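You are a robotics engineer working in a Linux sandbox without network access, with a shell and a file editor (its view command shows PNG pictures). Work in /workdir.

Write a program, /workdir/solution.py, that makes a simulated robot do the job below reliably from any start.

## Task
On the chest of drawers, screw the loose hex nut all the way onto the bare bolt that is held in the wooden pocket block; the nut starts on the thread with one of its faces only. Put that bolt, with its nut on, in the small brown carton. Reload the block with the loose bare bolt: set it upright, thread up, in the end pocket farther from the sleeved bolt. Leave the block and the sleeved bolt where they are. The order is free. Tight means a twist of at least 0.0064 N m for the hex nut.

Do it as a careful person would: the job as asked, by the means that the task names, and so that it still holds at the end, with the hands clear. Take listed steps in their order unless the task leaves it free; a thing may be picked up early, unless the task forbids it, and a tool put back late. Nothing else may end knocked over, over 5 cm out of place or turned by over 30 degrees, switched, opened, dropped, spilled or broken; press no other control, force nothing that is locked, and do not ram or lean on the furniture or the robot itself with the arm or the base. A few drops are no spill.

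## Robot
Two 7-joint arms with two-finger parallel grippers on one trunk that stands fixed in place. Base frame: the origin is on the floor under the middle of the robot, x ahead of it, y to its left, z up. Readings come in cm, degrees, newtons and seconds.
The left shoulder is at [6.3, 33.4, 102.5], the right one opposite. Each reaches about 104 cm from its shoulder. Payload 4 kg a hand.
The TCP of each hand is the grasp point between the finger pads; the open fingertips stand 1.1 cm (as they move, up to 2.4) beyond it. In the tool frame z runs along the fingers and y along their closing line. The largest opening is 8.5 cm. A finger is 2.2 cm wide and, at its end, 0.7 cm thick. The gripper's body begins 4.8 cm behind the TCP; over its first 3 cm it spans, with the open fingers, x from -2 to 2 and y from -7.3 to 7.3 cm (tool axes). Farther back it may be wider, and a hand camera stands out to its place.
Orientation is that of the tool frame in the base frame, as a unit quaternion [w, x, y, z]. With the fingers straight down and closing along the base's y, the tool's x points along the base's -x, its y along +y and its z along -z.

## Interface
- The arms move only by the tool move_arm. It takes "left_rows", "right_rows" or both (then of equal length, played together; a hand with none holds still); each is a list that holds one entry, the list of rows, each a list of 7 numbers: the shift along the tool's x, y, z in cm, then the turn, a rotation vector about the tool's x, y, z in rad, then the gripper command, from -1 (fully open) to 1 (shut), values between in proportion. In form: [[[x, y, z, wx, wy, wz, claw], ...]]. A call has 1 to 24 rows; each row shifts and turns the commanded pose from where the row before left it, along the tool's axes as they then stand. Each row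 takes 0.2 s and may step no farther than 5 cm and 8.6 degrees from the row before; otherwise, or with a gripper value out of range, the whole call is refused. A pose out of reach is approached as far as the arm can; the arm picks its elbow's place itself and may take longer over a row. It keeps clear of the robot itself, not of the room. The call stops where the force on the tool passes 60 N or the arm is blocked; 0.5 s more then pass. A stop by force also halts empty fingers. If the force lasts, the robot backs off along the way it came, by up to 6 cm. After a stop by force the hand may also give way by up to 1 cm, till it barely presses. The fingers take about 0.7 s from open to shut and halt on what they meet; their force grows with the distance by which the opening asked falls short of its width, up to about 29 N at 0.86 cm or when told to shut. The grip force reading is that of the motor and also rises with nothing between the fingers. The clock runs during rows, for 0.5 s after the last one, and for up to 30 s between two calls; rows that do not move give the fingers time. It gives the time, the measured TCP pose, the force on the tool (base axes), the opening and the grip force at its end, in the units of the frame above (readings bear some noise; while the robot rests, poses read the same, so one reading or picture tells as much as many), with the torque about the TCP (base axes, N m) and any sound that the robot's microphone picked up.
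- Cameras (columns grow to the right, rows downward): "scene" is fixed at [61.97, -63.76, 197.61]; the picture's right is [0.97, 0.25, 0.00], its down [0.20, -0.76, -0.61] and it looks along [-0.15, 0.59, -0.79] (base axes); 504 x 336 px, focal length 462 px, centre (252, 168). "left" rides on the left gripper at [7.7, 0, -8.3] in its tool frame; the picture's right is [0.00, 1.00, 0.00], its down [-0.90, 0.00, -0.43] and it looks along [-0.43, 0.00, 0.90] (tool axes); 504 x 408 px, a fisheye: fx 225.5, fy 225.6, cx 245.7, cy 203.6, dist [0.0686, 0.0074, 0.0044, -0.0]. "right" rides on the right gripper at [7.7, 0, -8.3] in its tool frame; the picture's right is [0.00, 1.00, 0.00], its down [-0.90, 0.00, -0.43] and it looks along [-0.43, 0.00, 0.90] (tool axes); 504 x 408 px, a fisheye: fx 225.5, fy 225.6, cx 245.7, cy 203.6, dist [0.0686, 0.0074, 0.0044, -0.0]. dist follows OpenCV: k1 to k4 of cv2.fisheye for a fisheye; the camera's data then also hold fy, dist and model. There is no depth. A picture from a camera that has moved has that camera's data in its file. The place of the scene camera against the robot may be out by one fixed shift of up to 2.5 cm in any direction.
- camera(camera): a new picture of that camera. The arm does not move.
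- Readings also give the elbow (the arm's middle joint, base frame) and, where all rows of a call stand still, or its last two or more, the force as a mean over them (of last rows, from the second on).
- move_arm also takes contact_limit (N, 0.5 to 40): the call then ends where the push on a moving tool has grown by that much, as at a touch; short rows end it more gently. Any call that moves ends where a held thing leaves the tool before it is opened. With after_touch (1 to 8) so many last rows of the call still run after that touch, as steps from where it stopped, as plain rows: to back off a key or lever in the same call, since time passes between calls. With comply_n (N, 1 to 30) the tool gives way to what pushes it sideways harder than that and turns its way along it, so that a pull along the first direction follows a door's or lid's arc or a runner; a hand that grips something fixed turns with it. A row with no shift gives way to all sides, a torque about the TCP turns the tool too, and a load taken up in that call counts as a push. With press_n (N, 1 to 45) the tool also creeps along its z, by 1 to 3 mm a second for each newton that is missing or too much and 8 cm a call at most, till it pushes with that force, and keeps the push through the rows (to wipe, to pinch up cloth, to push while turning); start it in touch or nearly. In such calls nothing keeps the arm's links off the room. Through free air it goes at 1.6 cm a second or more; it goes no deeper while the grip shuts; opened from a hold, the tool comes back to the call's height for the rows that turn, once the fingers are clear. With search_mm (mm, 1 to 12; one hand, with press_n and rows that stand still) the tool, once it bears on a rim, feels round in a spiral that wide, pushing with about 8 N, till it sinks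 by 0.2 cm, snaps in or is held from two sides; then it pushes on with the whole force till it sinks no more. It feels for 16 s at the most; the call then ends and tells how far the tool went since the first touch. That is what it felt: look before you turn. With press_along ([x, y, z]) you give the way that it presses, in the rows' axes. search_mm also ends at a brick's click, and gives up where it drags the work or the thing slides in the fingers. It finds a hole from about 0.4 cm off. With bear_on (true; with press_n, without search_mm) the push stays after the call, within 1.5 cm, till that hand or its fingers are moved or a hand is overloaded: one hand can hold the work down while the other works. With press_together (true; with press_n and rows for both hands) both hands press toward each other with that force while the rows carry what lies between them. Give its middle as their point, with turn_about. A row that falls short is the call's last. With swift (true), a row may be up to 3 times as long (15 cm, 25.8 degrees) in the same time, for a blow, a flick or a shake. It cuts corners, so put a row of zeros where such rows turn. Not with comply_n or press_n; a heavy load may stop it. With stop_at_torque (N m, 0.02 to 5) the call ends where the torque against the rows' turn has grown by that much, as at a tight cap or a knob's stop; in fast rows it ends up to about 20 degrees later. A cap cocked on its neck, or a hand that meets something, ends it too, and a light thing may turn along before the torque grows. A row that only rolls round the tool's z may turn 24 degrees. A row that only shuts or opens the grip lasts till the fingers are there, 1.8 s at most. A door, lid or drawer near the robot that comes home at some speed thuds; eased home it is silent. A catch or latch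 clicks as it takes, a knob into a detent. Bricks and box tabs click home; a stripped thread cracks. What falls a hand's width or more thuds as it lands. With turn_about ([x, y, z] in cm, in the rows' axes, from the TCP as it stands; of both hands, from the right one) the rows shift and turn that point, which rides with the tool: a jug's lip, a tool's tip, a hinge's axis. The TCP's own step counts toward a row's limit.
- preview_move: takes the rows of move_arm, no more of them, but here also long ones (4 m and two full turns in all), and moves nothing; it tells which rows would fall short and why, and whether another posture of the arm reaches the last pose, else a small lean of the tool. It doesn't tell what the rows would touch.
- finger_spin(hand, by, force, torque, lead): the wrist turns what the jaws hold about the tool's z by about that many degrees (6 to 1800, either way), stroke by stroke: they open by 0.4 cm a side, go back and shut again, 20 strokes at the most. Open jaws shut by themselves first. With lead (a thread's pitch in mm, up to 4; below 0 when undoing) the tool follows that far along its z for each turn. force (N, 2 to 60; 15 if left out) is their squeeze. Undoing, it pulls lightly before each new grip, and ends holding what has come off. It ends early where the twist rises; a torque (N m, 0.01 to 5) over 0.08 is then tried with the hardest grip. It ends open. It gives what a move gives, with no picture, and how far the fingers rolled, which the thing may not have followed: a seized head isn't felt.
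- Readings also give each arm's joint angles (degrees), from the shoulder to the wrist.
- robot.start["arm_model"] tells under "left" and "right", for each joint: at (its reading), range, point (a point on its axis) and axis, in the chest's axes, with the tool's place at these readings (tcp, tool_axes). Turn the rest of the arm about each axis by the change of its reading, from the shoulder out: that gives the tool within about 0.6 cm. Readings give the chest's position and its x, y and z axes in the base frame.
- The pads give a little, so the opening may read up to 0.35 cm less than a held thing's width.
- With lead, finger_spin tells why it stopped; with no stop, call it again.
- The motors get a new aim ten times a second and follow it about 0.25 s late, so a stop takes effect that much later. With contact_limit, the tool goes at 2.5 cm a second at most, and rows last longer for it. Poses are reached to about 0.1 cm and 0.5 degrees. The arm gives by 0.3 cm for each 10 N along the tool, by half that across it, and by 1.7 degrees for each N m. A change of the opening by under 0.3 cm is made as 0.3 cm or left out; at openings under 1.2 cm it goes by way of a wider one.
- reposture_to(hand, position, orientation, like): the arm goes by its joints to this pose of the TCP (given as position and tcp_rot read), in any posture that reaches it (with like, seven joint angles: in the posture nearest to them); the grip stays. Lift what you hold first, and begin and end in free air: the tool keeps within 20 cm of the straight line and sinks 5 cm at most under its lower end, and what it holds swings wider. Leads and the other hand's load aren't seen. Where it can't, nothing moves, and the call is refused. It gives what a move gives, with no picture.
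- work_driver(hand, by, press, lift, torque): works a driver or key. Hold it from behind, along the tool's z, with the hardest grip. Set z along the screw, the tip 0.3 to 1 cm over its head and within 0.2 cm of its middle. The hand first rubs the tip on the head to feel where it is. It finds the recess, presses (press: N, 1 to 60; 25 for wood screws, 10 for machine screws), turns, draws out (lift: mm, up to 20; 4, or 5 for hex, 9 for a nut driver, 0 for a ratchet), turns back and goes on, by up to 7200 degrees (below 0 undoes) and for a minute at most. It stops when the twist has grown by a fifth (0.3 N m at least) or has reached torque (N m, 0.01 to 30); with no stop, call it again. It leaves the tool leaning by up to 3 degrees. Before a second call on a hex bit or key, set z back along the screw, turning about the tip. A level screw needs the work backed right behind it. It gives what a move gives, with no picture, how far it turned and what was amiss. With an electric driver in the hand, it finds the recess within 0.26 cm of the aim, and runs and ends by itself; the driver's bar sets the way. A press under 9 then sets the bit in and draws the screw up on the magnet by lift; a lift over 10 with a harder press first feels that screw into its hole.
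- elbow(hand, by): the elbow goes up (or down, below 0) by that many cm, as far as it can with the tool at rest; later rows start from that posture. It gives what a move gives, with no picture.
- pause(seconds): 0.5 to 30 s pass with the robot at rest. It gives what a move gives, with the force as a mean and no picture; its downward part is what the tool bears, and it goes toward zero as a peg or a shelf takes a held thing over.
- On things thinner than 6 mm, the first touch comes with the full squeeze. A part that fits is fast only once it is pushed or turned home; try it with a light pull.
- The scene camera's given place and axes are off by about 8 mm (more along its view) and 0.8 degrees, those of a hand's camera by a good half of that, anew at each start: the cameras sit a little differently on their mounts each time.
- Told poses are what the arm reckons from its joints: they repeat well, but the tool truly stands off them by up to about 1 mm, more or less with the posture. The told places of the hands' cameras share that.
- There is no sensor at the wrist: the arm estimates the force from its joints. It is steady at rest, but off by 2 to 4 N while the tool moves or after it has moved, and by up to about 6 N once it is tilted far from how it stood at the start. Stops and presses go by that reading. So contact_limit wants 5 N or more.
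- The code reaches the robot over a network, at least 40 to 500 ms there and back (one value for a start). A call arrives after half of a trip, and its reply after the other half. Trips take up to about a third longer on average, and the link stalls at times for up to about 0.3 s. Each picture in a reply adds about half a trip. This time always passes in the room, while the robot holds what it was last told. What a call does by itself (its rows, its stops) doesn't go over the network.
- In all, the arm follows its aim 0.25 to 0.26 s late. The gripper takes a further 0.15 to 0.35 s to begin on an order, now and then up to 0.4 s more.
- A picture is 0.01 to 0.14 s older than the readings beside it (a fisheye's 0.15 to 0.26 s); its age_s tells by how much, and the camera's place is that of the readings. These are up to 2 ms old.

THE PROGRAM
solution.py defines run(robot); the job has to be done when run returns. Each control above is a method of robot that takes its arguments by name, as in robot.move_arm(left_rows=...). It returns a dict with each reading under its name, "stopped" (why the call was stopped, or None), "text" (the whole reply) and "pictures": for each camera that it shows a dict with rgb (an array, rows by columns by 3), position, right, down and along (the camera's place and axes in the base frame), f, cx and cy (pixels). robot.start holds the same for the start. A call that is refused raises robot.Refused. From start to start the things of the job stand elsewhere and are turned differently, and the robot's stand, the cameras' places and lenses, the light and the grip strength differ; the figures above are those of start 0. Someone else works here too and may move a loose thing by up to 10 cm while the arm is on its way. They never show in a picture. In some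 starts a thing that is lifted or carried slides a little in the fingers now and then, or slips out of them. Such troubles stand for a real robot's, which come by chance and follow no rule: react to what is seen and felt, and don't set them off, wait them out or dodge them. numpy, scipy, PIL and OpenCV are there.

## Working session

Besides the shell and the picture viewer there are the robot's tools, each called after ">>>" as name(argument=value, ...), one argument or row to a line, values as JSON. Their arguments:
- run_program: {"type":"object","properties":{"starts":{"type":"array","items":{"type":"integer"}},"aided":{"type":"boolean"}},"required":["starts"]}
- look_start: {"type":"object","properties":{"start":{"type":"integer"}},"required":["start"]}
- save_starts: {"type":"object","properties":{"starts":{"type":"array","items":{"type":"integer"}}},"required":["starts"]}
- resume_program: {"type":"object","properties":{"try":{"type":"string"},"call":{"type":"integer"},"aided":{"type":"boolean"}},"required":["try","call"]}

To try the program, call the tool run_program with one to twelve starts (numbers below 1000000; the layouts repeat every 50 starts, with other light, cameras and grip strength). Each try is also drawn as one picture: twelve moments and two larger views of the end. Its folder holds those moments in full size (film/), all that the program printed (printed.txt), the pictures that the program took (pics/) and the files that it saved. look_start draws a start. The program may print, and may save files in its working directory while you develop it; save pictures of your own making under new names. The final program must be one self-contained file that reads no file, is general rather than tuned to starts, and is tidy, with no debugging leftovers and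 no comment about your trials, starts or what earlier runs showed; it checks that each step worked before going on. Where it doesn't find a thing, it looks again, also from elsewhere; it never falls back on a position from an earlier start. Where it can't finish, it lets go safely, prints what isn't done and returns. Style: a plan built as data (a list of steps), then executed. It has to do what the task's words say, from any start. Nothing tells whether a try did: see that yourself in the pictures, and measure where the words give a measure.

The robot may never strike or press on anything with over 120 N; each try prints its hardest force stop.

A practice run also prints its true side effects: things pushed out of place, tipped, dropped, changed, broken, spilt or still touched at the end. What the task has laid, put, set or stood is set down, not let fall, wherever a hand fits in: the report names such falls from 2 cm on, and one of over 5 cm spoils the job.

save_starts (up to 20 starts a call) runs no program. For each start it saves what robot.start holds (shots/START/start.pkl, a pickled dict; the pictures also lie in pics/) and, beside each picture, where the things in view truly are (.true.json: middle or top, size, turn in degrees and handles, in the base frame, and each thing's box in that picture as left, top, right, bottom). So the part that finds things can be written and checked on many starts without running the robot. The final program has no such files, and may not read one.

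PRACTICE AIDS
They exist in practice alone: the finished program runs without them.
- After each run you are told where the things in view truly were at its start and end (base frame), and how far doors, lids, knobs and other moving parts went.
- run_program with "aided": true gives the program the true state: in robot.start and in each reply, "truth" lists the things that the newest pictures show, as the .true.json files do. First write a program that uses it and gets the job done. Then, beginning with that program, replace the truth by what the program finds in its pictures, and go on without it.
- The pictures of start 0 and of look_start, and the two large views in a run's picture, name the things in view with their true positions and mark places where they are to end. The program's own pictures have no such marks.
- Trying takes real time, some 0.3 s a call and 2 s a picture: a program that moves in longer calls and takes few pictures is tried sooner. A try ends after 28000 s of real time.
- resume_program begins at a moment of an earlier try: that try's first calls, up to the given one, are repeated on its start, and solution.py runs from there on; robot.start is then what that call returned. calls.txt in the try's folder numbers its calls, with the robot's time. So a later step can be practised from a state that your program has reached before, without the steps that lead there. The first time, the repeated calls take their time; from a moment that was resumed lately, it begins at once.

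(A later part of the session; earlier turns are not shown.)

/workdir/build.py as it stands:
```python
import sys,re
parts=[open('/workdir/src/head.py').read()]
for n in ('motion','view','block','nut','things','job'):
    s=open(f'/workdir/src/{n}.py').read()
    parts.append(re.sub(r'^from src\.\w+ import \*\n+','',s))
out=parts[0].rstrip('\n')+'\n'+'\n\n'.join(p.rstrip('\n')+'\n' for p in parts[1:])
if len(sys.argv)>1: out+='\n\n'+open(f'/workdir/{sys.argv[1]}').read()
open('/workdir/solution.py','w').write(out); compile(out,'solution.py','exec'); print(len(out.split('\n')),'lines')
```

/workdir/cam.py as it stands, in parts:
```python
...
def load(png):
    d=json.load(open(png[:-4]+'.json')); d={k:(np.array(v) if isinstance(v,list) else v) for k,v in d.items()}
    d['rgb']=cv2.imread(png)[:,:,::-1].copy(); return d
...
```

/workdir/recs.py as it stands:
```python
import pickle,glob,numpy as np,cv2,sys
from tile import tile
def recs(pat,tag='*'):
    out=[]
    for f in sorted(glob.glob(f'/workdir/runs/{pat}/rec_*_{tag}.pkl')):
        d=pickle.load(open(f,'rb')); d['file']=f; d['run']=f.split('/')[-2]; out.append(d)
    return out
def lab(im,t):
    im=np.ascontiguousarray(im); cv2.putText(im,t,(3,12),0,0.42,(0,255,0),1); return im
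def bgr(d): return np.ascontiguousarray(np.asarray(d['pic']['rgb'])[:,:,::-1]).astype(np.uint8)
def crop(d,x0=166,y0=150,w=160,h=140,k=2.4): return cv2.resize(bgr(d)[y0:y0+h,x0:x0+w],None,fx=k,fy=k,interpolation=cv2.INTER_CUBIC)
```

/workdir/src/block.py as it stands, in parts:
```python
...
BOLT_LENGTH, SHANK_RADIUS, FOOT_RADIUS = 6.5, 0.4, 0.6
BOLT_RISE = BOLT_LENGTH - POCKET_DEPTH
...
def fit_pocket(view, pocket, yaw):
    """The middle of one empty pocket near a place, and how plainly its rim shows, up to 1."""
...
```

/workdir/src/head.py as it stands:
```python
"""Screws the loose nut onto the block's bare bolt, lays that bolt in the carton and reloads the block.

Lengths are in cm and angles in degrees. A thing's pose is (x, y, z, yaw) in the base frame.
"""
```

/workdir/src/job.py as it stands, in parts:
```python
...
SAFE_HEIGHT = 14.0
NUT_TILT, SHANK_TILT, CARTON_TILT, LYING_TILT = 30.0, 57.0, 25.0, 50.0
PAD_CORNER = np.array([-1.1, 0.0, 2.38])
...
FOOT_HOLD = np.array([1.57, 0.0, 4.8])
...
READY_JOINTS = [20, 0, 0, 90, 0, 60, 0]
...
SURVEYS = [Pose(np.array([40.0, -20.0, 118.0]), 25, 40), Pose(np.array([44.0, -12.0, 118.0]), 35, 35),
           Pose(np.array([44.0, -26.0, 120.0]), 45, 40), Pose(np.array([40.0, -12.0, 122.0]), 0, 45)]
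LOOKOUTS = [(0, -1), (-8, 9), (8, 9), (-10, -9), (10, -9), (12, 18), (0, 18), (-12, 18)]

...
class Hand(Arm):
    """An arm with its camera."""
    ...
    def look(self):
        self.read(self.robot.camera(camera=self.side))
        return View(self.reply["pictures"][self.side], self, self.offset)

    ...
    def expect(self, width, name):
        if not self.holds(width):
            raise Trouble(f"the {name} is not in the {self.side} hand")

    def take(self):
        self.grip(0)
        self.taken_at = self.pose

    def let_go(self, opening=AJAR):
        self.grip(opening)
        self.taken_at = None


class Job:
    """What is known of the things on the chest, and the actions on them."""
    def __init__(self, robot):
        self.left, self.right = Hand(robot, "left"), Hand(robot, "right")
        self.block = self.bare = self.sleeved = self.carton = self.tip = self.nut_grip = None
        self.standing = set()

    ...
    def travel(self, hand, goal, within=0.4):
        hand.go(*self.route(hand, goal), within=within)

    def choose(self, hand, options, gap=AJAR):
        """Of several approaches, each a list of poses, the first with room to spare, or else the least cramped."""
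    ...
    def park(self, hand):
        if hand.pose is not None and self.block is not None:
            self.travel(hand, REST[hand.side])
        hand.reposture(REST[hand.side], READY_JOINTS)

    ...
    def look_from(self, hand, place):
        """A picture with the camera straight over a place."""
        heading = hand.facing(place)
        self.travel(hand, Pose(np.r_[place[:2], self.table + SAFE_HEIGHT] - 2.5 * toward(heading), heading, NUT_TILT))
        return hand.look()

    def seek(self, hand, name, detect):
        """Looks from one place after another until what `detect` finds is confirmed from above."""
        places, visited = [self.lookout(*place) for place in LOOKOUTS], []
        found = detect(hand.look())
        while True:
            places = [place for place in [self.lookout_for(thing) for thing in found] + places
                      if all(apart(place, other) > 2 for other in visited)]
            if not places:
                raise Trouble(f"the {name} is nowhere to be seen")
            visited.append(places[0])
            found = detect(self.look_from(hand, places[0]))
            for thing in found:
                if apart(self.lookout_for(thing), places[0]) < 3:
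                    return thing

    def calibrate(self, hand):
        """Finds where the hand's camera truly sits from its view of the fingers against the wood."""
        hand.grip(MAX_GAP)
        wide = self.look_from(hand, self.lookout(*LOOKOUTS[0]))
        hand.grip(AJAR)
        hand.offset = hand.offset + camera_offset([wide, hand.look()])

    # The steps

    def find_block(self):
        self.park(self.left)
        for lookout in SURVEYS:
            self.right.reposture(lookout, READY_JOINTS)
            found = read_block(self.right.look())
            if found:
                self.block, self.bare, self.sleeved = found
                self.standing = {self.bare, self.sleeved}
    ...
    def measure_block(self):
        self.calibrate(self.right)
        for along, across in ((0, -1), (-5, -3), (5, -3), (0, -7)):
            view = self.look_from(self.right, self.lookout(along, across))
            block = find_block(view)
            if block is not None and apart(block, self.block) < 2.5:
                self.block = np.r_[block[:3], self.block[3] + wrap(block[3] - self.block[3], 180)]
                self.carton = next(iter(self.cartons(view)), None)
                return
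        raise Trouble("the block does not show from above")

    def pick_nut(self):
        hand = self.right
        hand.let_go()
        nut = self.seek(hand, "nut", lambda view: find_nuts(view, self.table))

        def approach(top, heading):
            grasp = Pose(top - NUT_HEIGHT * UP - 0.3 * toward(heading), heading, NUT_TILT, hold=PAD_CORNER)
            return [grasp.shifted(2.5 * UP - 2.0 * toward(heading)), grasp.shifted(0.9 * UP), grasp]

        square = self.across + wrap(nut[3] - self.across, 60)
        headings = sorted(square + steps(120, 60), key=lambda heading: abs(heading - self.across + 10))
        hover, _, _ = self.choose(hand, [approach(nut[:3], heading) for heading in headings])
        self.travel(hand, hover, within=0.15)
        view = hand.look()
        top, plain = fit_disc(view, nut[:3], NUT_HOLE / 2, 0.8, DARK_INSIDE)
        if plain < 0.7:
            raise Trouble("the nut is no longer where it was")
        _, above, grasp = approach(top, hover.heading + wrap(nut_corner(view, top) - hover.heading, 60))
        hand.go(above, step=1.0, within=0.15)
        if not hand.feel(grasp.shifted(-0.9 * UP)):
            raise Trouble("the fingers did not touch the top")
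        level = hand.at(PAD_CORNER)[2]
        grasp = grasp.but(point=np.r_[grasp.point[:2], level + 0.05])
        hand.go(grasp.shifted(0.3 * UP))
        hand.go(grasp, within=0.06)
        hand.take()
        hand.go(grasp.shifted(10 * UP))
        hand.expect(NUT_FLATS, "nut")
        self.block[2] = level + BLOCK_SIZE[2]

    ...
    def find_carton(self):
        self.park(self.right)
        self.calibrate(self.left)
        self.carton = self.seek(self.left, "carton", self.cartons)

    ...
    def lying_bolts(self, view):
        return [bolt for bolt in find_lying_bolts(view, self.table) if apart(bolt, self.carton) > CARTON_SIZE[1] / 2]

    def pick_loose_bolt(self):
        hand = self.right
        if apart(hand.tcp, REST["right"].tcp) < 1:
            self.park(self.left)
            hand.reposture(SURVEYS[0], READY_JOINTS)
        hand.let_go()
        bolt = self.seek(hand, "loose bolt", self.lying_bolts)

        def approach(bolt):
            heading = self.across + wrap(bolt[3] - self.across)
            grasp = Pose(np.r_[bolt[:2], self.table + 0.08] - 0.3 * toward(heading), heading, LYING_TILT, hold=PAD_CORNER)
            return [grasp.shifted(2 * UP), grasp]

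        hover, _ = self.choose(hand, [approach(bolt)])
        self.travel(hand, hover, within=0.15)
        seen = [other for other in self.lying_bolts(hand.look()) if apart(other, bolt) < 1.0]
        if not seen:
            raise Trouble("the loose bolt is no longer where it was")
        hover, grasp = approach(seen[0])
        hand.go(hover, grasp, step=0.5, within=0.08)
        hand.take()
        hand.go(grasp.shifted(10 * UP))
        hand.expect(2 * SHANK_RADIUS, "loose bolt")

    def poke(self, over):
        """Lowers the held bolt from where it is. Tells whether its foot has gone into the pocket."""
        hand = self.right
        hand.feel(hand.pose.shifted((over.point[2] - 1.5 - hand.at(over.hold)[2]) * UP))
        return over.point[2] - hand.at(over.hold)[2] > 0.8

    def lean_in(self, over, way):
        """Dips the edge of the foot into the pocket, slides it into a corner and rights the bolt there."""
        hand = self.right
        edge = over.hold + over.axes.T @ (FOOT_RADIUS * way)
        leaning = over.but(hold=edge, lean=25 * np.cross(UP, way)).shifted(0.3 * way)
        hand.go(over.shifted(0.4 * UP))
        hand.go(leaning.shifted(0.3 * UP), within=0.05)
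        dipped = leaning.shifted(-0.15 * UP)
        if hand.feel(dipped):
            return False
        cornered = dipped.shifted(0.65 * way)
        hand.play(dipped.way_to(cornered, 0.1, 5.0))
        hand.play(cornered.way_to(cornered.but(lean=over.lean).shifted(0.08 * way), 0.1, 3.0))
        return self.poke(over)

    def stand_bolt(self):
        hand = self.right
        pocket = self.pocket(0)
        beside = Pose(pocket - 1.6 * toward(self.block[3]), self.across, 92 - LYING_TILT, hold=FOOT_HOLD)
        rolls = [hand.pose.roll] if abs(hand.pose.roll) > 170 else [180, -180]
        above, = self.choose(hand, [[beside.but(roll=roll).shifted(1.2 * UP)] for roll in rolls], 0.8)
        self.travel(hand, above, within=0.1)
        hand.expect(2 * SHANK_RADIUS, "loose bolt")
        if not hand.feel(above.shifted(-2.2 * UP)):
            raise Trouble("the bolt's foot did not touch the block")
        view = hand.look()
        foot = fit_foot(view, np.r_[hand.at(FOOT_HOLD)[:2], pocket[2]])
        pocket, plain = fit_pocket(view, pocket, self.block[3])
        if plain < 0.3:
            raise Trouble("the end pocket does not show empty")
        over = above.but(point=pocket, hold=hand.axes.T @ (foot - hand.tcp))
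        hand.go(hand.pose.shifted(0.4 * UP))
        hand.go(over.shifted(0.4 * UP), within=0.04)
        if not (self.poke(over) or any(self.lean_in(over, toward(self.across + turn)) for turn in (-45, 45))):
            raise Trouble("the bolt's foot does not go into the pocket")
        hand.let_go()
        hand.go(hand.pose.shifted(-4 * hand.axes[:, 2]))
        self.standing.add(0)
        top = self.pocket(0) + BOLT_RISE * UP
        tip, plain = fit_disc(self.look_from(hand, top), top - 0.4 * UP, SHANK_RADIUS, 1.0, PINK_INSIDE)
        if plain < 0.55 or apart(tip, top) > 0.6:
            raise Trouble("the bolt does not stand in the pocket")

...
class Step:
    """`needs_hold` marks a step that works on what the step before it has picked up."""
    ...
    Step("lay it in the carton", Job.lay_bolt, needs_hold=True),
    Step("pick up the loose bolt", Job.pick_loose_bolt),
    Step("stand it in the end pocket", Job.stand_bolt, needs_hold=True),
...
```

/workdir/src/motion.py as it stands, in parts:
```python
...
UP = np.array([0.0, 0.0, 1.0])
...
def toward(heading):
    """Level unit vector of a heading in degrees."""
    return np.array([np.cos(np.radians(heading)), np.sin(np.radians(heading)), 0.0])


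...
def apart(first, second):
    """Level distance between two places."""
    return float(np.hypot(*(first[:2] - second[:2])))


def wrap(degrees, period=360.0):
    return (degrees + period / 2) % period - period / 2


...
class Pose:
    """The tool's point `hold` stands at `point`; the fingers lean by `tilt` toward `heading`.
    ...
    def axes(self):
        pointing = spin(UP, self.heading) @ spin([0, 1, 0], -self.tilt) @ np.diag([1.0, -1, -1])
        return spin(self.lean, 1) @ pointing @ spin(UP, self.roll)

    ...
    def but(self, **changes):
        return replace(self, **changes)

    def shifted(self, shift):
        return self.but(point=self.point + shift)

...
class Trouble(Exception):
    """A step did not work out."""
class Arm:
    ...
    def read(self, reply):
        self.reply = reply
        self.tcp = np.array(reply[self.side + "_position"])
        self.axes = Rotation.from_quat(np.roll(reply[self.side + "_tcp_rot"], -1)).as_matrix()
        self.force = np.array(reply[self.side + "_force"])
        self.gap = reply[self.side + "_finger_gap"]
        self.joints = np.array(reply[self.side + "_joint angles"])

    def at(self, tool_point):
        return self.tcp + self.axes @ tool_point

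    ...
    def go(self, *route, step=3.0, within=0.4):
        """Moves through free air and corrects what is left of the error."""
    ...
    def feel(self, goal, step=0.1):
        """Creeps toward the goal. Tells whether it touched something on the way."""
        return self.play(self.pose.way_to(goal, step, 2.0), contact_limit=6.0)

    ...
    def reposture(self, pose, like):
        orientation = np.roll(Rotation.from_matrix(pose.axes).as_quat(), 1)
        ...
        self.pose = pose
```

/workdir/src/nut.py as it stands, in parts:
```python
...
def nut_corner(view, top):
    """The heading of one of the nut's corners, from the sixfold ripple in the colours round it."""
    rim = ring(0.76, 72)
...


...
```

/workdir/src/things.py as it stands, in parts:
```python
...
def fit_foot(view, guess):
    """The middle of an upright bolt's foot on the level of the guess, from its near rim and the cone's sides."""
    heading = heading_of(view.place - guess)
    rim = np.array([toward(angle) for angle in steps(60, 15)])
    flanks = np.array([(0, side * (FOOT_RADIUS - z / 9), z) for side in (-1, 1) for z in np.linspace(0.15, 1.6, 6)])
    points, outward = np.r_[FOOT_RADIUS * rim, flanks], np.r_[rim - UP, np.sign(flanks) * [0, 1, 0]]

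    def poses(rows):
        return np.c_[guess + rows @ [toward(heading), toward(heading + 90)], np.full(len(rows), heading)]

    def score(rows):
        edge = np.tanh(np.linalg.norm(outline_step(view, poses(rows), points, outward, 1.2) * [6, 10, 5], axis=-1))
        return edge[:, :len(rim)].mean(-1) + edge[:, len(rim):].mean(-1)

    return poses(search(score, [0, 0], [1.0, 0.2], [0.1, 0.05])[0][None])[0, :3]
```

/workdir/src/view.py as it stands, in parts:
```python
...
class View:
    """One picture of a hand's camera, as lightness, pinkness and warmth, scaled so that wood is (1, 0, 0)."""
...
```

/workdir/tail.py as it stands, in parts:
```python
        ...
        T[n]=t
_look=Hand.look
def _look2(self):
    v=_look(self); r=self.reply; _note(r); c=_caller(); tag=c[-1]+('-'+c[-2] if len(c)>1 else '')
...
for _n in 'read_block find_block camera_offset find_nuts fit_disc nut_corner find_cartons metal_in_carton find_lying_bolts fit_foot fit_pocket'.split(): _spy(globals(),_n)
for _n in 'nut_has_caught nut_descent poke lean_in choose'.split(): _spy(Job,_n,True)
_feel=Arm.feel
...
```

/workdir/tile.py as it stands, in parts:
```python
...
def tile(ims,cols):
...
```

>>> run_program(
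  starts=[4,15,27],
  aided=true,
)

```text
start 4: the program ran to its end; ended at 15 s after 3 calls; force stops 0; side effects: none; picture: runs/020_start4/film.png
truly, at the start (base frame, cm): cone bolt middle [57.6, -11.0, 99.4], turned 135.0 degrees; small carton middle [50.3, 28.4, 97.5], turned 36.0 degrees; cone bolt middle [51.9, -20.1, 95.5], turned -45.0 degrees; first pocket of the block top [57.6, -11.0, 96.2], turned 135.0 degrees; flat washer middle [47.0, -0.4, 102.1], turned -165.0 degrees; expansion sleeve middle [47.0, -0.4, 99.5], turned -165.0 degrees; pocket block middle [48.8, -2.1, 96.2], turned 135.0 degrees; hex nut middle [59.4, 1.4, 95.3], turned 45.0 degrees; desk fan plug middle [76.9, 13.3, 109.0], turned -45.0 degrees
truly, at the end (base frame, cm): cone bolt middle [57.6, -11.0, 99.4], turned 135.0 degrees; small carton middle [50.3, 28.4, 97.5], turned 36.0 degrees; cone bolt middle [51.9, -20.1, 95.5], turned -45.0 degrees; first pocket of the block top [57.6, -11.0, 96.2], turned 135.0 degrees; flat washer middle [47.0, -0.4, 102.1], turned -165.0 degrees; expansion sleeve middle [47.0, -0.4, 99.5], turned -165.0 degrees; sleeved and washered bolt middle [47.0, -0.4, 99.4], turned -165.0 degrees; pocket block middle [48.8, -2.1, 96.2], turned 135.0 degrees; hex nut middle [59.4, 1.4, 95.3], turned 45.0 degrees; desk fan vanes middle [79.0, -23.3, 121.5], turned to 0.0 degrees (shut 0.0, open 180.0); desk fan speed dial middle [76.7, -25.0, 99.7], turned to 0.0 degrees (shut 0.0, open 120.0); top chest drawer middle [60.7, -10.1, 81.0], slid to 0.0 (shut 0.0, open 34.3); desk fan middle [82.4, -20.9, 114.9], turned -55.0 degrees; desk fan plug middle [76.9, 13.3, 109.0], turned -45.0 degrees
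truly, parts that move: desk fan vanes turns from 0 (shut) to 180 (open) degrees: 0 at the start, 0 to 0 on the way, 0 at the end; desk fan speed dial turns from 0 (shut) to 120 (open) degrees: 0 at the start, 0 to 0 on the way, 0 at the end; top chest drawer slides from 0 (shut) to 343 (open) mm: 0 at the start, 0 to 0 on the way, 0 at the end
Traceback (most recent call last):

start 15: the program ran to its end; ended at 15 s after 3 calls; force stops 0; side effects: none; picture: runs/020_start15/film.png
truly, at the start (base frame, cm): cone bolt middle [64.7, -3.9, 99.4], turned 135.0 degrees; small carton middle [55.8, 27.1, 97.5], turned -178.0 degrees; cone bolt middle [59.0, -13.0, 95.5], turned -45.0 degrees; first pocket of the block top [64.7, -3.9, 96.2], turned 135.0 degrees; flat washer middle [54.1, 6.7, 102.1], turned -165.0 degrees; expansion sleeve middle [54.1, 6.7, 99.5], turned -165.0 degrees; pocket block middle [55.9, 4.9, 96.2], turned 135.0 degrees; hex nut middle [66.5, 8.5, 95.3], turned 45.0 degrees
truly, at the end (base frame, cm): cone bolt middle [64.7, -3.9, 99.4], turned 135.0 degrees; small carton middle [55.8, 27.1, 97.5], turned -178.0 degrees; cone bolt middle [59.0, -13.0, 95.5], turned -45.0 degrees; first pocket of the block top [64.7, -3.9, 96.2], turned 135.0 degrees; flat washer middle [54.1, 6.7, 102.1], turned -165.0 degrees; expansion sleeve middle [54.1, 6.7, 99.5], turned -165.0 degrees; pocket block middle [55.9, 4.9, 96.2], turned 135.0 degrees; hex nut middle [66.5, 8.5, 95.3], turned 45.0 degrees
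Traceback (most recent call last):

start 27: the program ran to its end; ended at 15 s after 3 calls; force stops 0; side effects: none; picture: runs/020_start27/film.png
truly, at the start (base frame, cm): cone bolt middle [57.6, -10.9, 99.4], turned 135.0 degrees; small carton middle [55.5, 11.8, 97.5], turned -157.0 degrees; cone bolt middle [51.9, -20.1, 95.5], turned -45.0 degrees; first pocket of the block top [57.6, -10.9, 96.2], turned 135.0 degrees; flat washer middle [47.0, -0.3, 102.1], turned -165.0 degrees; expansion sleeve middle [47.0, -0.3, 99.5], turned -165.0 degrees; pocket block middle [48.8, -2.1, 96.2], turned 135.0 degrees; hex nut middle [59.4, 1.4, 95.3], turned 45.0 degrees; desk fan plug middle [76.9, 13.3, 109.0], turned -45.0 degrees
truly, at the end (base frame, cm): cone bolt middle [57.6, -10.9, 99.4], turned 135.0 degrees; small carton middle [55.5, 11.8, 97.5], turned -157.0 degrees; cone bolt middle [51.9, -20.1, 95.5], turned -45.0 degrees; first pocket of the block top [57.6, -10.9, 96.2], turned 135.0 degrees; flat washer middle [47.0, -0.3, 102.1], turned -165.0 degrees; expansion sleeve middle [47.0, -0.3, 99.5], turned -165.0 degrees; sleeved and washered bolt middle [47.0, -0.3, 99.4], turned -165.0 degrees; pocket block middle [48.8, -2.1, 96.2], turned 135.0 degrees; hex nut middle [59.4, 1.4, 95.3], turned 45.0 degrees; desk fan vanes middle [79.0, -23.3, 121.5], turned to 0.0 degrees (shut 0.0, open 180.0); desk fan speed dial middle [76.7, -24.9, 99.7], turned to 0.0 degrees (shut 0.0, open 120.0); top chest drawer middle [60.7, -10.0, 81.0], slid to 0.0 (shut 0.0, open 34.3); desk fan middle [82.4, -20.9, 114.9], turned -55.0 degrees; desk fan plug middle [76.9, 13.3, 109.0], turned -45.0 degrees
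truly, parts that move: desk fan vanes turns from 0 (shut) to 180 (open) degrees: 0 at the start, 0 to 0 on the way, 0 at the end; desk fan speed dial turns from 0 (shut) to 120 (open) degrees: 0 at the start, 0 to 0 on the way, 0 at the end; top chest drawer slides from 0 (shut) to 343 (open) mm: 0 at the start, 0 to 0 on the way, 0 at the end
Traceback (most recent call last):
```

```bash
cd /workdir; cat runs/020_start4/log.txt
```

```text
== find the block and its bolts t=0.0 real=0 calls=2
Traceback (most recent call last):
  File "solution.py", line 1231, in run
    try: _run(robot)
         ~~~~^^^^^^^
  File "solution.py", line 1151, in run
    if attempt(step.goal, step.action):
       ~~~~~~~^^^^^^^^^^^^^^^^^^^^^^^^
  File "solution.py", line 1143, in attempt
    action(job)
    ~~~~~~^^^^^
  File "solution.py", line 1225, in act
    _S['job']=job; print(f"== {step.goal} t={_S['clock']} real={_time.time()-_S['t0']:.0f} calls={_S['calls']}"); step.action(job)
                                                                                                                  ~~~~~~~~~~~^^^^^
  File "solution.py", line 836, in find_block
    found = read_block(self.right.look())
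                       ~~~~~~~~~~~~~~~^^
  File "solution.py", line 1192, in _look2
    v=_look(self); r=self.reply; _note(r); c=_caller(); tag=c[-1]+('-'+c[-2] if len(c)>1 else '')
  File "solution.py", line 703, in look
    self.read(self.robot.camera(camera=self.side))
    ~~~~~~~~~^^^^^^^^^^^^^^^^^^^^^^^^^^^^^^^^^^^^^
  File "solution.py", line 1218, in _read2
    g=getattr(self,'gap',None); _read(self,r); _S['clock']=r['clock']; _S['calls']+=1
                                ~~~~~^^^^^^^^
  File "solution.py", line 98, in read
    self.tcp = np.array(reply[self.side + "_position"])
                        ~~~~~^^^^^^^^^^^^^^^^^^^^^^^^^
KeyError: 'right_position'

end t= 14.4
```

```bash
cd /workdir; python - <<'E'
p='src/job.py'; s=open(p).read()
s=s.replace('''        self.read(self.robot.camera(camera=self.side))
        return View(self.reply["pictures"][self.side], self, self.offset)''','''        return View(self.robot.camera(camera=self.side)["pictures"][self.side], self, self.offset)''')
open(p,'w').write(s)
p='tail.py'; s=open(p).read()
s=s.replace("_look=Hand.look\n","").replace("v=_look(self); r=self.reply;","r=self.robot.camera(camera=self.side); v=View(r['pictures'][self.side],self,self.offset);")
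open(p,'w').write(s)
E
python build.py tail.py
```

```text
1234 lines
```

>>> run_program(
  starts=[4,15],
  aided=true,
)

```text
start 4: the program ran to its end; ended at 514 s after 208 calls; force stops 0; side effects: none; picture: runs/021_start4/film.png
truly, at the start (base frame, cm): cone bolt middle [57.6, -11.0, 99.4], turned 135.0 degrees; small carton middle [50.3, 28.4, 97.5], turned 36.0 degrees; cone bolt middle [51.9, -20.1, 95.5], turned -45.0 degrees; first pocket of the block top [57.6, -11.0, 96.2], turned 135.0 degrees; flat washer middle [47.0, -0.4, 102.1], turned -165.0 degrees; expansion sleeve middle [47.0, -0.4, 99.5], turned -165.0 degrees; pocket block middle [48.8, -2.1, 96.2], turned 135.0 degrees; hex nut middle [59.4, 1.4, 95.3], turned 45.0 degrees; desk fan plug middle [76.9, 13.3, 109.0], turned -45.0 degrees
truly, at the end (base frame, cm): cone bolt middle [50.2, 28.5, 96.0], turned -64.0 degrees; small carton middle [50.3, 28.4, 97.5], turned 36.0 degrees; cone bolt middle [57.4, -10.8, 99.4], turned 91.0 degrees; first pocket of the block top [57.5, -10.8, 96.2], turned 135.0 degrees; flat washer middle [46.9, -0.2, 102.0], turned -165.0 degrees; expansion sleeve middle [46.9, -0.2, 99.5], turned -165.0 degrees; sleeved and washered bolt middle [46.9, -0.2, 99.4], turned -165.0 degrees; pocket block middle [48.6, -1.9, 96.2], turned 135.0 degrees; desk fan plug middle [76.9, 13.3, 109.0], turned -45.0 degrees
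truly, parts that move: desk fan vanes turns from 0 (shut) to 180 (open) degrees: 0 at the start, 0 to 0 on the way, 0 at the end; desk fan speed dial turns from 0 (shut) to 120 (open) degrees: 0 at the start, 0 to 0 on the way, 0 at the end; top chest drawer slides from 0 (shut) to 343 (open) mm: 0 at the start, 0 to 0 on the way, 0 at the end; second chest drawer slides from 0 (shut) to 343 (open) mm: 0 at the start, 0 to 0 on the way, 0 at the end
The job is done.

start 15: the program ran to its end; ended at 478 s after 209 calls; force stops 0; side effects: none; picture: runs/021_start15/film.png
truly, at the start (base frame, cm): cone bolt middle [64.7, -3.9, 99.4], turned 135.0 degrees; small carton middle [55.8, 27.1, 97.5], turned -178.0 degrees; cone bolt middle [59.0, -13.0, 95.5], turned -45.0 degrees; first pocket of the block top [64.7, -3.9, 96.2], turned 135.0 degrees; flat washer middle [54.1, 6.7, 102.1], turned -165.0 degrees; expansion sleeve middle [54.1, 6.7, 99.5], turned -165.0 degrees; pocket block middle [55.9, 4.9, 96.2], turned 135.0 degrees; hex nut middle [66.5, 8.5, 95.3], turned 45.0 degrees
truly, at the end (base frame, cm): cone bolt middle [55.9, 27.0, 96.0], turned -97.0 degrees; small carton middle [55.8, 27.1, 97.5], turned -177.0 degrees; cone bolt middle [65.0, -3.9, 99.4], turned 88.0 degrees; first pocket of the block top [65.0, -3.9, 96.2], turned 135.0 degrees; hex nut middle [52.9, 27.0, 96.1], turned -89.0 degrees; flat washer middle [54.3, 6.6, 102.0], turned -165.0 degrees; expansion sleeve middle [54.3, 6.6, 99.5], turned -165.0 degrees; sleeved and washered bolt middle [54.4, 6.6, 99.4], turned -165.0 degrees; pocket block middle [56.1, 4.8, 96.2], turned 135.0 degrees
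truly, parts that move: top chest drawer slides from 0 (shut) to 343 (open) mm: 0 at the start, 0 to 0 on the way, 0 at the end; desk fan speed dial turns from 0 (shut) to 120 (open) degrees: 0 at the start, 0 to 0 on the way, 0 at the end; desk fan vanes turns from 0 (shut) to 180 (open) degrees: 0 at the start, 0 to 0 on the way, 0 at the end; second chest drawer slides from 0 (shut) to 343 (open) mm: 0 at the start, 0 to 0 on the way, 0 at the end
The job is done.
```

```bash
cd /workdir; cut -c1-200 runs/021_start4/log.txt
```

```text
== find the block and its bolts t=0.0 real=0 calls=2
  look 0 find_block tcp=[ 39.99 -20.01 118.09] gap=8.53
    read_block ([ 49.03  -2.17  97.93 134.68] 0 3)
== measure the block from above t=14.4 real=14 calls=4
  look 1 measure_block-calibrate tcp=[ 46.27  -4.24 109.55] gap=8.53
  look 2 measure_block-calibrate tcp=[ 46.26  -4.26 109.57] gap=2.6
    camera_offset [-0.17 -0.26  0.28]
  look 3 measure_block-look_from tcp=[ 46.32  -4.33 109.45] gap=2.6
    find_block [ 48.82  -2.05  97.51 134.68]
    find_cartons ([ 50.43  28.69 100.11  34.5 ] [ 50.18  25.86 100.11 -57.  ])
== pick up the nut t=23.8 real=26 calls=8
  look 4 pick_nut-seek tcp=[ 46.32  -4.33 109.45] gap=2.6
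    find_nuts ([59.34  1.41 95.76 20.29])
  look 5 pick_nut-seek tcp=[ 57.21   0.08 109.11] gap=2.6
    find_nuts ([59.41  1.5  95.76 -9.79])
    choose (P[57.94 -0.27 97.61] h50 t30 r0 P[59.22  1.27 96.01] h50 t30 r0 P[59.22  1.27 95.11] h50 t30 r0)
  look 6 pick_nut tcp=[ 57.8   -0.48 100.25] gap=2.6
    fit_disc ([59.39  1.41 95.76] 0.94)
    nut_corner -11.61
    feel True at=[59.16  1.13 94.95] goal=[59.19  1.19 94.21] F=[-0.1  0.9 -0.1] gap=2.6
== start the nut on the bare bolt t=46.1 real=50 calls=17
   * hex nut -> [56.9, -13.3, 103.4] 74.0 0
  look 7 start_nut tcp=[ 56.82 -13.85 105.77] gap=1.36
    fit_disc ([ 56.88 -13.35 103.42] 0.92)
    fit_disc ([ 57.57 -11.04 102.25] 0.83)
    feel True at=[ 57.58 -11.03 102.96] goal=[ 57.57 -11.04 102.37] F=[-0.2  0.5 -0.2] gap=1.36
   * B -> [57.1, -10.7, 99.8] 135.0 9
   * hex nut -> [56.7, -10.3, 103.2] -46.0 9
  look 8 start_nut-nut_has_caught tcp=[ 56.1   -9.68 105.39] gap=1.36
    fit_disc ([ 56.84 -10.37 102.34] 0.21)
    nut_has_caught True
== screw the nut home t=69.8 real=92 calls=27
    feel True at=[ 57.65 -10.97 102.78] goal=[ 57.57 -11.04 102.08] F=[0.1 0.6 0.3] gap=0.0
    nut_descent 0.50
    feel True at=[ 57.58 -10.92 102.79] goal=[ 57.57 -11.04 102.08] F=[ 0.9 -0.2  1.1] gap=0.0
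    nut_descent 0.49
== find the carton t=319.6 real=402 calls=120
   * B -> [57.6, -10.9, 99.4] -10.0 0
   * hex nut -> [57.6, -10.9, 102.5] 73.0 0
  look 9 find_carton-calibrate tcp=[ 46.19  -1.19 108.89] gap=8.53
  look 10 find_carton-calibrate tcp=[ 46.18  -1.16 108.94] gap=2.65
    camera_offset [-0.12 -0.21 -0.43]
  look 11 find_carton-seek tcp=[ 46.18  -1.16 108.94] gap=2.65
    find_cartons ()
  look 12 find_carton-seek tcp=[ 46.26  -1.09 108.92] gap=2.65
    find_cartons ()
  look 13 find_carton-seek tcp=[ 58.76  -0.05 109.  ] gap=2.65
    find_cartons ([53.3  -9.65 99.95 44.  ])
  look 14 find_carton-seek tcp=[ 47.33  11.14 108.98] gap=2.65
    find_cartons ([50.27 28.51 99.95 38.5 ])
  look 15 find_carton-seek tcp=[ 50.74  19.89 108.96] gap=2.65
    find_cartons ([50.17 28.7  99.95 35.  ])
== draw the bolt with its nut from the block t=353.5 real=435 calls=129
    choose (P[ 54.44  -9.84 102.03] h-21 t57 r0 P[ 57.57 -11.04  99.85] h-21 t57 r0)
== lay it in the carton t=369.3 real=449 calls=136
    choose (P[ 49.84  28.47 107.85] h35 t25 r180 P[ 49.84  28.47 102.35] h35 t25 r180 P[49.84 28.47 96.85] h35 t25 r180)
   * B -> [50.3, 28.6, 107.7] -82.0 81
   * hex nut -> [47.8, 26.9, 108.2] -54.0 81
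  look 16 lay_bolt tcp=[ 49.37  28.09 109.31] gap=0.76
    find_cartons ([50.37 28.42 99.95 35.  ] [50.39 28.4  99.95 35.  ])
    feel False at=[49.85 28.43 96.74] goal=[49.84 28.47 96.85] F=[ 0.5  0.1 -0.4] gap=0.76
   * B -> [50.2, 28.5, 96.0] -64.0 89
   * hex nut -> [47.7, 26.7, 96.1] -55.0 89
  look 17 lay_bolt-look_from tcp=[ 50.74  19.82 108.94] gap=1.83
    metal_in_carton 1.08
== pick up the loose bolt t=406.9 real=488 calls=146
  look 18 pick_loose_bolt-seek tcp=[ 40.01 -20.07 118.01] gap=2.6
    find_lying_bolts ([ 52.09 -19.87  95.45  44.69] [ 52.09 -19.87  95.45  44.69])
  look 19 pick_loose_bolt-seek tcp=[ 48.53 -17.73 108.85] gap=2.6
    find_lying_bolts ([ 52.25 -20.53  95.45  61.88])
    choose (P[ 52.11 -20.79  97.03] h62 t50 r0 P[ 52.11 -20.79  95.03] h62 t50 r0)
  look 20 pick_loose_bolt tcp=[ 51.61 -21.77  99.51] gap=2.6
    find_lying_bolts ([ 51.84 -20.13  95.45  46.56])
== stand it in the end pocket t=430.6 real=510 calls=155
    choose (P[ 58.74 -12.08  98.55] h45 t42 r180)
    feel True at=[ 58.74 -12.16  97.38] goal=[ 58.74 -12.08  96.35] F=[0.2 1.1 0.5] gap=0.76
   * L -> [58.7, -12.1, 100.7] 90.0 1
  look 21 stand_bolt tcp=[ 57.31 -13.6  102.  ] gap=0.76
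    fit_foot [ 58.41 -12.69  97.35]
    fit_pocket ([ 57.53 -11.51  97.35] 0.48)
    feel True at=[ 57.53 -11.49  97.37] goal=[ 57.53 -11.51  95.85] F=[0.6 0.1 0.4] gap=0.76
    poke False
    feel False at=[ 57.89 -11.46  97.45] goal=[ 57.83 -11.51  97.2 ] F=[0.  1.2 4.3] gap=0.76
    feel True at=[ 58.54 -11.63  97.38] goal=[ 58.56 -11.52  95.67] F=[ 1.9  1.2 -1.2] gap=0.76
    poke False
    lean_in False
    feel False at=[ 57.56 -11.22  97.19] goal=[ 57.53 -11.21  97.2 ] F=[ 1.   0.3 -1.2] gap=0.76
    feel True at=[ 57.55 -10.43  96.16] goal=[ 57.54 -10.48  95.79] F=[ 0.9  1.5 -1.2] gap=0.76
    poke True
    lean_in True
   * L -> [57.4, -10.8, 99.4] 91.0 0
   * pocket block -> [48.6, -1.9, 96.2] 135.0 0
  look 22 stand_bolt-look_from tcp=[ 55.27 -12.   108.89] gap=2.65
    fit_disc ([ 57.38 -10.86 102.25] 0.87)
== clear the hands t=505.2 real=612 calls=183
The job is done.
end t= 514.0
```

```bash
cd /workdir; grep -A32 "== pick up the loose" runs/021_start15/log.txt | cut -c1-160; cat > sh.py <<'E'
import sys
from dev import *
ims=[]
for a in sys.argv[1:]:
    run,ns=a.split(':')
    for n in ns.split(','):
        f=glob.glob(f'/workdir/runs/{run}/rec_{int(n):03d}_*.pkl')[0]; r=pickle.load(open(f,'rb')); ims.append(lab(bgr(r),f"{run} {n} {r['tag']}"))
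cv2.imwrite('v/a.png',tile(ims,min(3,len(ims))))
E
python sh.py 021_start4:3,11,17,19,20,22
```

```text
== pick up the loose bolt t=389.7 real=468 calls=155
  look 16 pick_loose_bolt-seek tcp=[ 39.97 -20.03 117.98] gap=2.6
    find_lying_bolts ([ 59.02 -12.99  95.5   46.56])
  look 17 pick_loose_bolt-seek tcp=[ 55.84 -10.79 109.09] gap=2.6
    find_lying_bolts ([ 59.36 -13.8   95.5   69.69])
    choose (P[ 59.26 -14.08  97.08] h70 t50 r0 P[ 59.26 -14.08  95.08] h70 t50 r0)
  look 18 pick_loose_bolt tcp=[ 58.81 -15.17  99.46] gap=2.6
    find_lying_bolts ([ 58.98 -13.11  95.5   49.69])
== stand it in the end pocket t=412.1 real=489 calls=164
    choose (P[65.86 -4.94 98.6 ] h45 t42 r180)
    feel True at=[65.8  -4.87 97.47] goal=[65.86 -4.94 96.4 ] F=[ 0.6 -1.5  0.5] gap=0.76
   * L -> [65.8, -4.9, 100.6] 87.0 0
  look 19 stand_bolt tcp=[ 64.34  -6.35 102.07] gap=0.76
    fit_foot [65.55 -5.08 97.4 ]
    fit_pocket ([64.55 -3.94 97.4 ] 0.51)
    feel True at=[64.57 -3.91 97.37] goal=[64.55 -3.94 95.9 ] F=[ 0.4 -1.1  1. ] gap=0.76
    poke False
    feel False at=[64.88 -3.92 97.25] goal=[64.85 -3.93 97.25] F=[ 0.1 -1.4  0.7] gap=0.76
    feel False at=[65.59 -3.87 96.21] goal=[65.58 -3.93 95.9 ] F=[ 0.3 -0.7  3.7] gap=0.76
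    poke True
    lean_in True
   * L -> [65.0, -3.9, 99.4] 88.0 0
   * sleeved and washered bolt -> [54.4, 6.6, 99.4] -165.0 0
   * pocket block -> [56.1, 4.8, 96.2] 135.0 0
  look 20 stand_bolt-look_from tcp=[ 62.46  -4.94 108.93] gap=2.55
    fit_disc ([ 64.91  -3.94 102.3 ] 0.88)
== clear the hands t=469.8 real=563 calls=186
The job is done.
end t= 478.3
```

View /workdir/v/a.png

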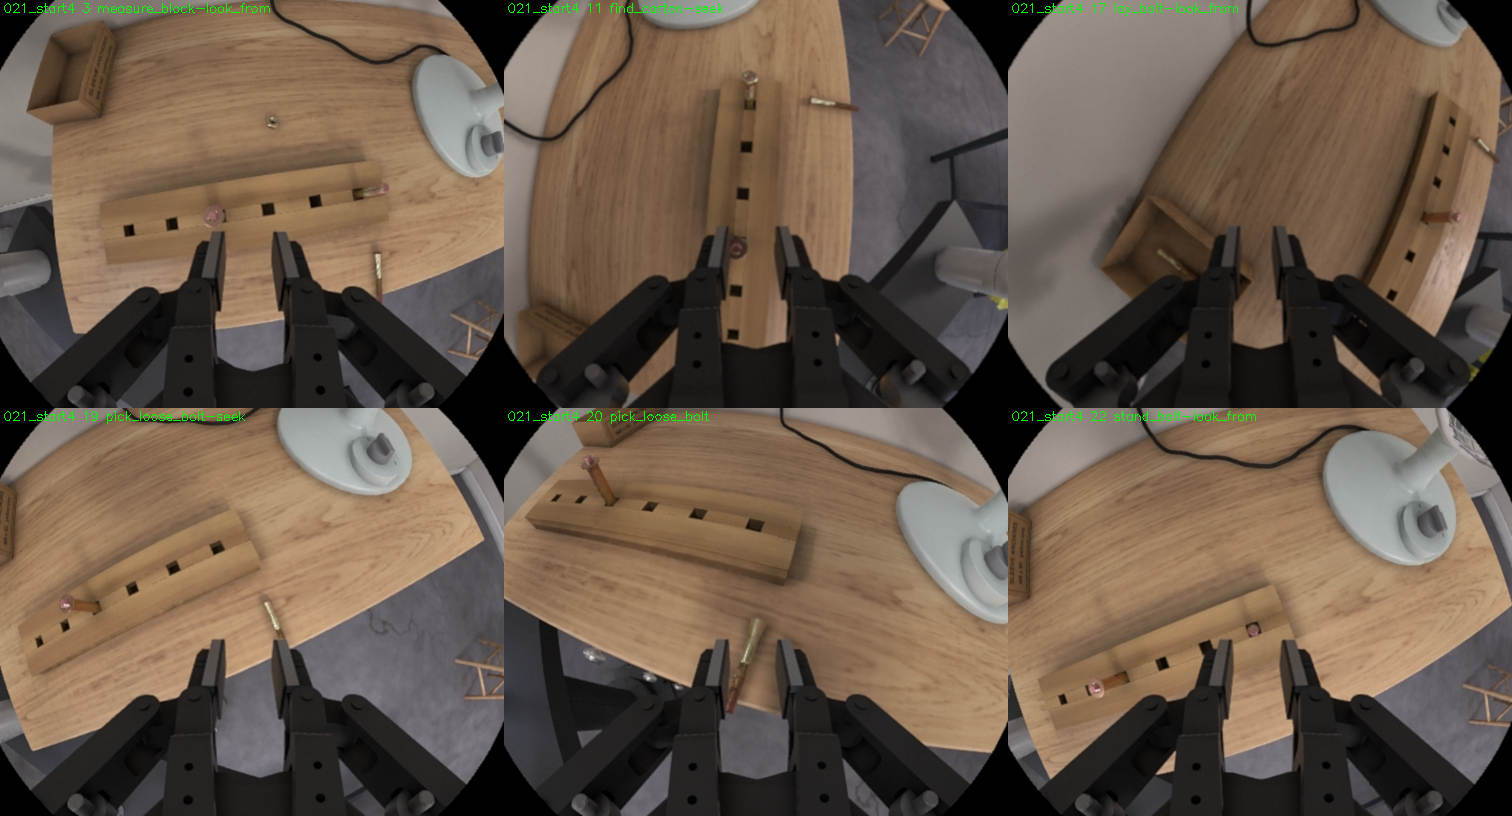

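```bash
cd /workdir; python - <<'E'
p='src/job.py'; s=open(p).read()
def rep(a,b):
    global s
    assert s.count(a)==1,(s.count(a),a); s=s.replace(a,b)
rep("LOOKOUTS = [(0, -1), (-8, 9), (8, 9), (-10, -9), (10, -9), (12, 18), (0, 18), (-12, 18)]",
    "LOOKOUTS = [(0, 4), (-9, 12), (9, 12), (-13, -11), (8, -11), (22, 22), (4, 24), (-12, 24)]")
rep('''        """A picture with the camera straight over a place."""''','''        """A picture from above that has the place ahead of the fingers."""''')
rep("self.table + SAFE_HEIGHT] - 2.5 * toward(heading)","self.table + SAFE_HEIGHT] - 8 * toward(heading)")
rep('''    def seek(self, hand, name, detect):''','''    def seek(self, hand, name, detect, last_seen=None):''')
rep("        found = detect(hand.look())\n","        found = detect(hand.look()) if last_seen is None else [last_seen]\n")
rep("((0, -1), (-5, -3), (5, -3), (0, -7))","(LOOKOUTS[0], (-5, 1), (5, 1), (0, -3))")
rep('''        self.calibrate(self.left)
        self.carton = self.seek(self.left, "carton", self.cartons)''','''        self.calibrate(self.left)
        self.carton = self.seek(self.left, "carton", self.cartons, self.carton)''')
rep("self.tip = self.nut_grip = None","self.tip = self.nut_grip = self.end_pocket = None")
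a=s.index("    def pick_loose_bolt"); b=s.index("    def poke(")
s=s[:a]+'''    def measure_pocket(self):
        hand, pocket = self.right, self.pocket(0)
        self.park(self.left)
        hand.reposture(SURVEYS[0], READY_JOINTS)
        self.loose_bolt = next(iter(self.lying_bolts(hand.look())), None)
        over = Pose(pocket + 2.5 * UP - 2.3 * toward(self.across), self.across, NUT_TILT, hold=PAD_CORNER)
        self.travel(hand, over, within=0.15)
        self.end_pocket, plain = fit_pocket(hand.look(), pocket, self.block[3])
        if plain < 0.35:
            raise Trouble("the end pocket does not show empty")

    def pick_loose_bolt(self):
        hand = self.right
        hand.let_go()
        bolt = self.seek(hand, "loose bolt", self.lying_bolts, self.loose_bolt)
        self.loose_bolt = None

        def approach(bolt):
            heading = self.across + wrap(bolt[3] - self.across)
            grasp = Pose(np.r_[bolt[:2], self.table] - 0.3 * toward(heading), heading, LYING_TILT, hold=PAD_CORNER)
            return [grasp.shifted(2 * UP), grasp]

        hover, _ = self.choose(hand, [approach(bolt)])
        self.travel(hand, hover, within=0.15)
        seen = [other for other in self.lying_bolts(hand.look()) if apart(other, bolt) < 1.0]
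        if not seen:
            raise Trouble("the loose bolt is no longer where it was")
        self.pinch(hand, approach(seen[0])[-1], 0.08)
        hand.expect(2 * SHANK_RADIUS, "loose bolt")

'''+s[b:]
rep("self.end_pocket = None","self.end_pocket = self.loose_bolt = None")
rep('''        _, above, grasp = approach(top, hover.heading + wrap(nut_corner(view, top) - hover.heading, 60))
        hand.go(above, step=1.0, within=0.15)
        if not hand.feel(grasp.shifted(-0.9 * UP)):
            raise Trouble("the fingers did not touch the top")
        level = hand.at(PAD_CORNER)[2]
        grasp = grasp.but(point=np.r_[grasp.point[:2], level + 0.05])
        hand.go(grasp.shifted(0.3 * UP))
        hand.go(grasp, within=0.06)
        hand.take()
        hand.go(grasp.shifted(10 * UP))
''','''        level = self.pinch(hand, approach(top, hover.heading + wrap(nut_corner(view, top) - hover.heading, 60))[-1], 0.05)
''')
rep("grasp.shifted(0.9 * UP), grasp]","grasp]")
rep("hover, _, _ = self.choose(hand, [approach(nut","hover, _ = self.choose(hand, [approach(nut")
rep('''    # The steps
''','''    def pinch(self, hand, grasp, spare):
        """Feels for the top with the open fingers, shuts them just above it and lifts. Gives the level felt."""
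        hand.go(grasp.shifted(0.9 * UP), step=1.0, within=0.15)
        if not hand.feel(grasp.shifted(-0.9 * UP)):
            raise Trouble("the fingers did not touch the top")
        level = hand.at(grasp.hold)[2]
        grasp = grasp.but(point=np.r_[grasp.point[:2], level + spare])
        hand.go(grasp.shifted(0.3 * UP))
        hand.go(grasp, within=0.06)
        hand.take()
        hand.go(grasp.shifted(10 * UP))
        return level

    # The steps
''')
rep('''        if hand.feel(dipped):
            return False''','''        if hand.feel(dipped) or hand.at(edge)[2] > over.point[2] - 0.04:
            return False''')
a=s.index("    def stand_bolt"); b=s.index("        hand.let_go()\n        hand.go(hand.pose.shifted(-4 * hand.axes")
s=s[:a]+'''    def foot_in_hand(self):
        """Where the foot of the bolt is in the tool frame while it stands on the block beside the pocket."""
        hand, forward = self.right, toward(self.across)
        view, foot = hand.look(), np.r_[hand.at(FOOT_HOLD)[:2], self.end_pocket[2]]
        slip = fit_foot(view, foot) - foot - (fit_pocket(view, self.end_pocket, self.block[3])[0] - self.end_pocket)
        if abs(slip @ forward) < 0.3:
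            slip -= 0.7 * (slip @ forward) * forward  # the camera judges depth poorly from here
        return hand.axes.T @ (foot + slip - hand.tcp)

    def stand_bolt(self):
        hand, forward = self.right, toward(self.across)
        beside = Pose(self.end_pocket - 1.6 * toward(self.block[3]), self.across, 92 - LYING_TILT, hold=FOOT_HOLD)
        rolls = [hand.pose.roll] if abs(hand.pose.roll) > 170 else [180, -180]
        above, = self.choose(hand, [[beside.but(roll=roll).shifted(1.2 * UP)] for roll in rolls], 0.8)
        self.travel(hand, above, within=0.1)
        hand.expect(2 * SHANK_RADIUS, "loose bolt")
        if not hand.feel(above.shifted(-2.2 * UP)):
            raise Trouble("the bolt's foot did not touch the block")
        over = above.but(point=self.end_pocket, hold=self.foot_in_hand())
        hand.go(hand.pose.shifted(0.4 * UP))
        hand.go(over.shifted(0.4 * UP), within=0.04)
        tries = [(over.shifted(nudge * forward), toward(self.across + turn))
                 for nudge, turn in ((0, -45), (0, 45), (0.3, -45), (-0.3, 45))]
        if not (self.poke(over) or any(self.lean_in(*entry) for entry in tries)):
            raise Trouble("the bolt's foot does not go into the pocket")
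'''+s[b:]
rep("        top = self.pocket(0) + BOLT_RISE * UP\n        tip, plain","        top = self.end_pocket + BOLT_RISE * UP\n        tip, plain")
rep('''    Step("pick up the loose bolt"''','''    Step("measure the empty end pocket", Job.measure_pocket),
    Step("pick up the loose bolt"''')
open(p,'w').write(s)
p='src/things.py'; s=open(p).read()
rep("np.r_[FOOT_RADIUS * rim, flanks]","np.r_[FOOT_RADIUS * rim - 0.07 * UP, flanks]")
open(p,'w').write(s)
p='tail.py'; s=open(p).read()
rep("nut_descent poke","nut_descent foot_in_hand poke")
open(p,'w').write(s)
E
python build.py tail.py
```

```text
1250 lines
```

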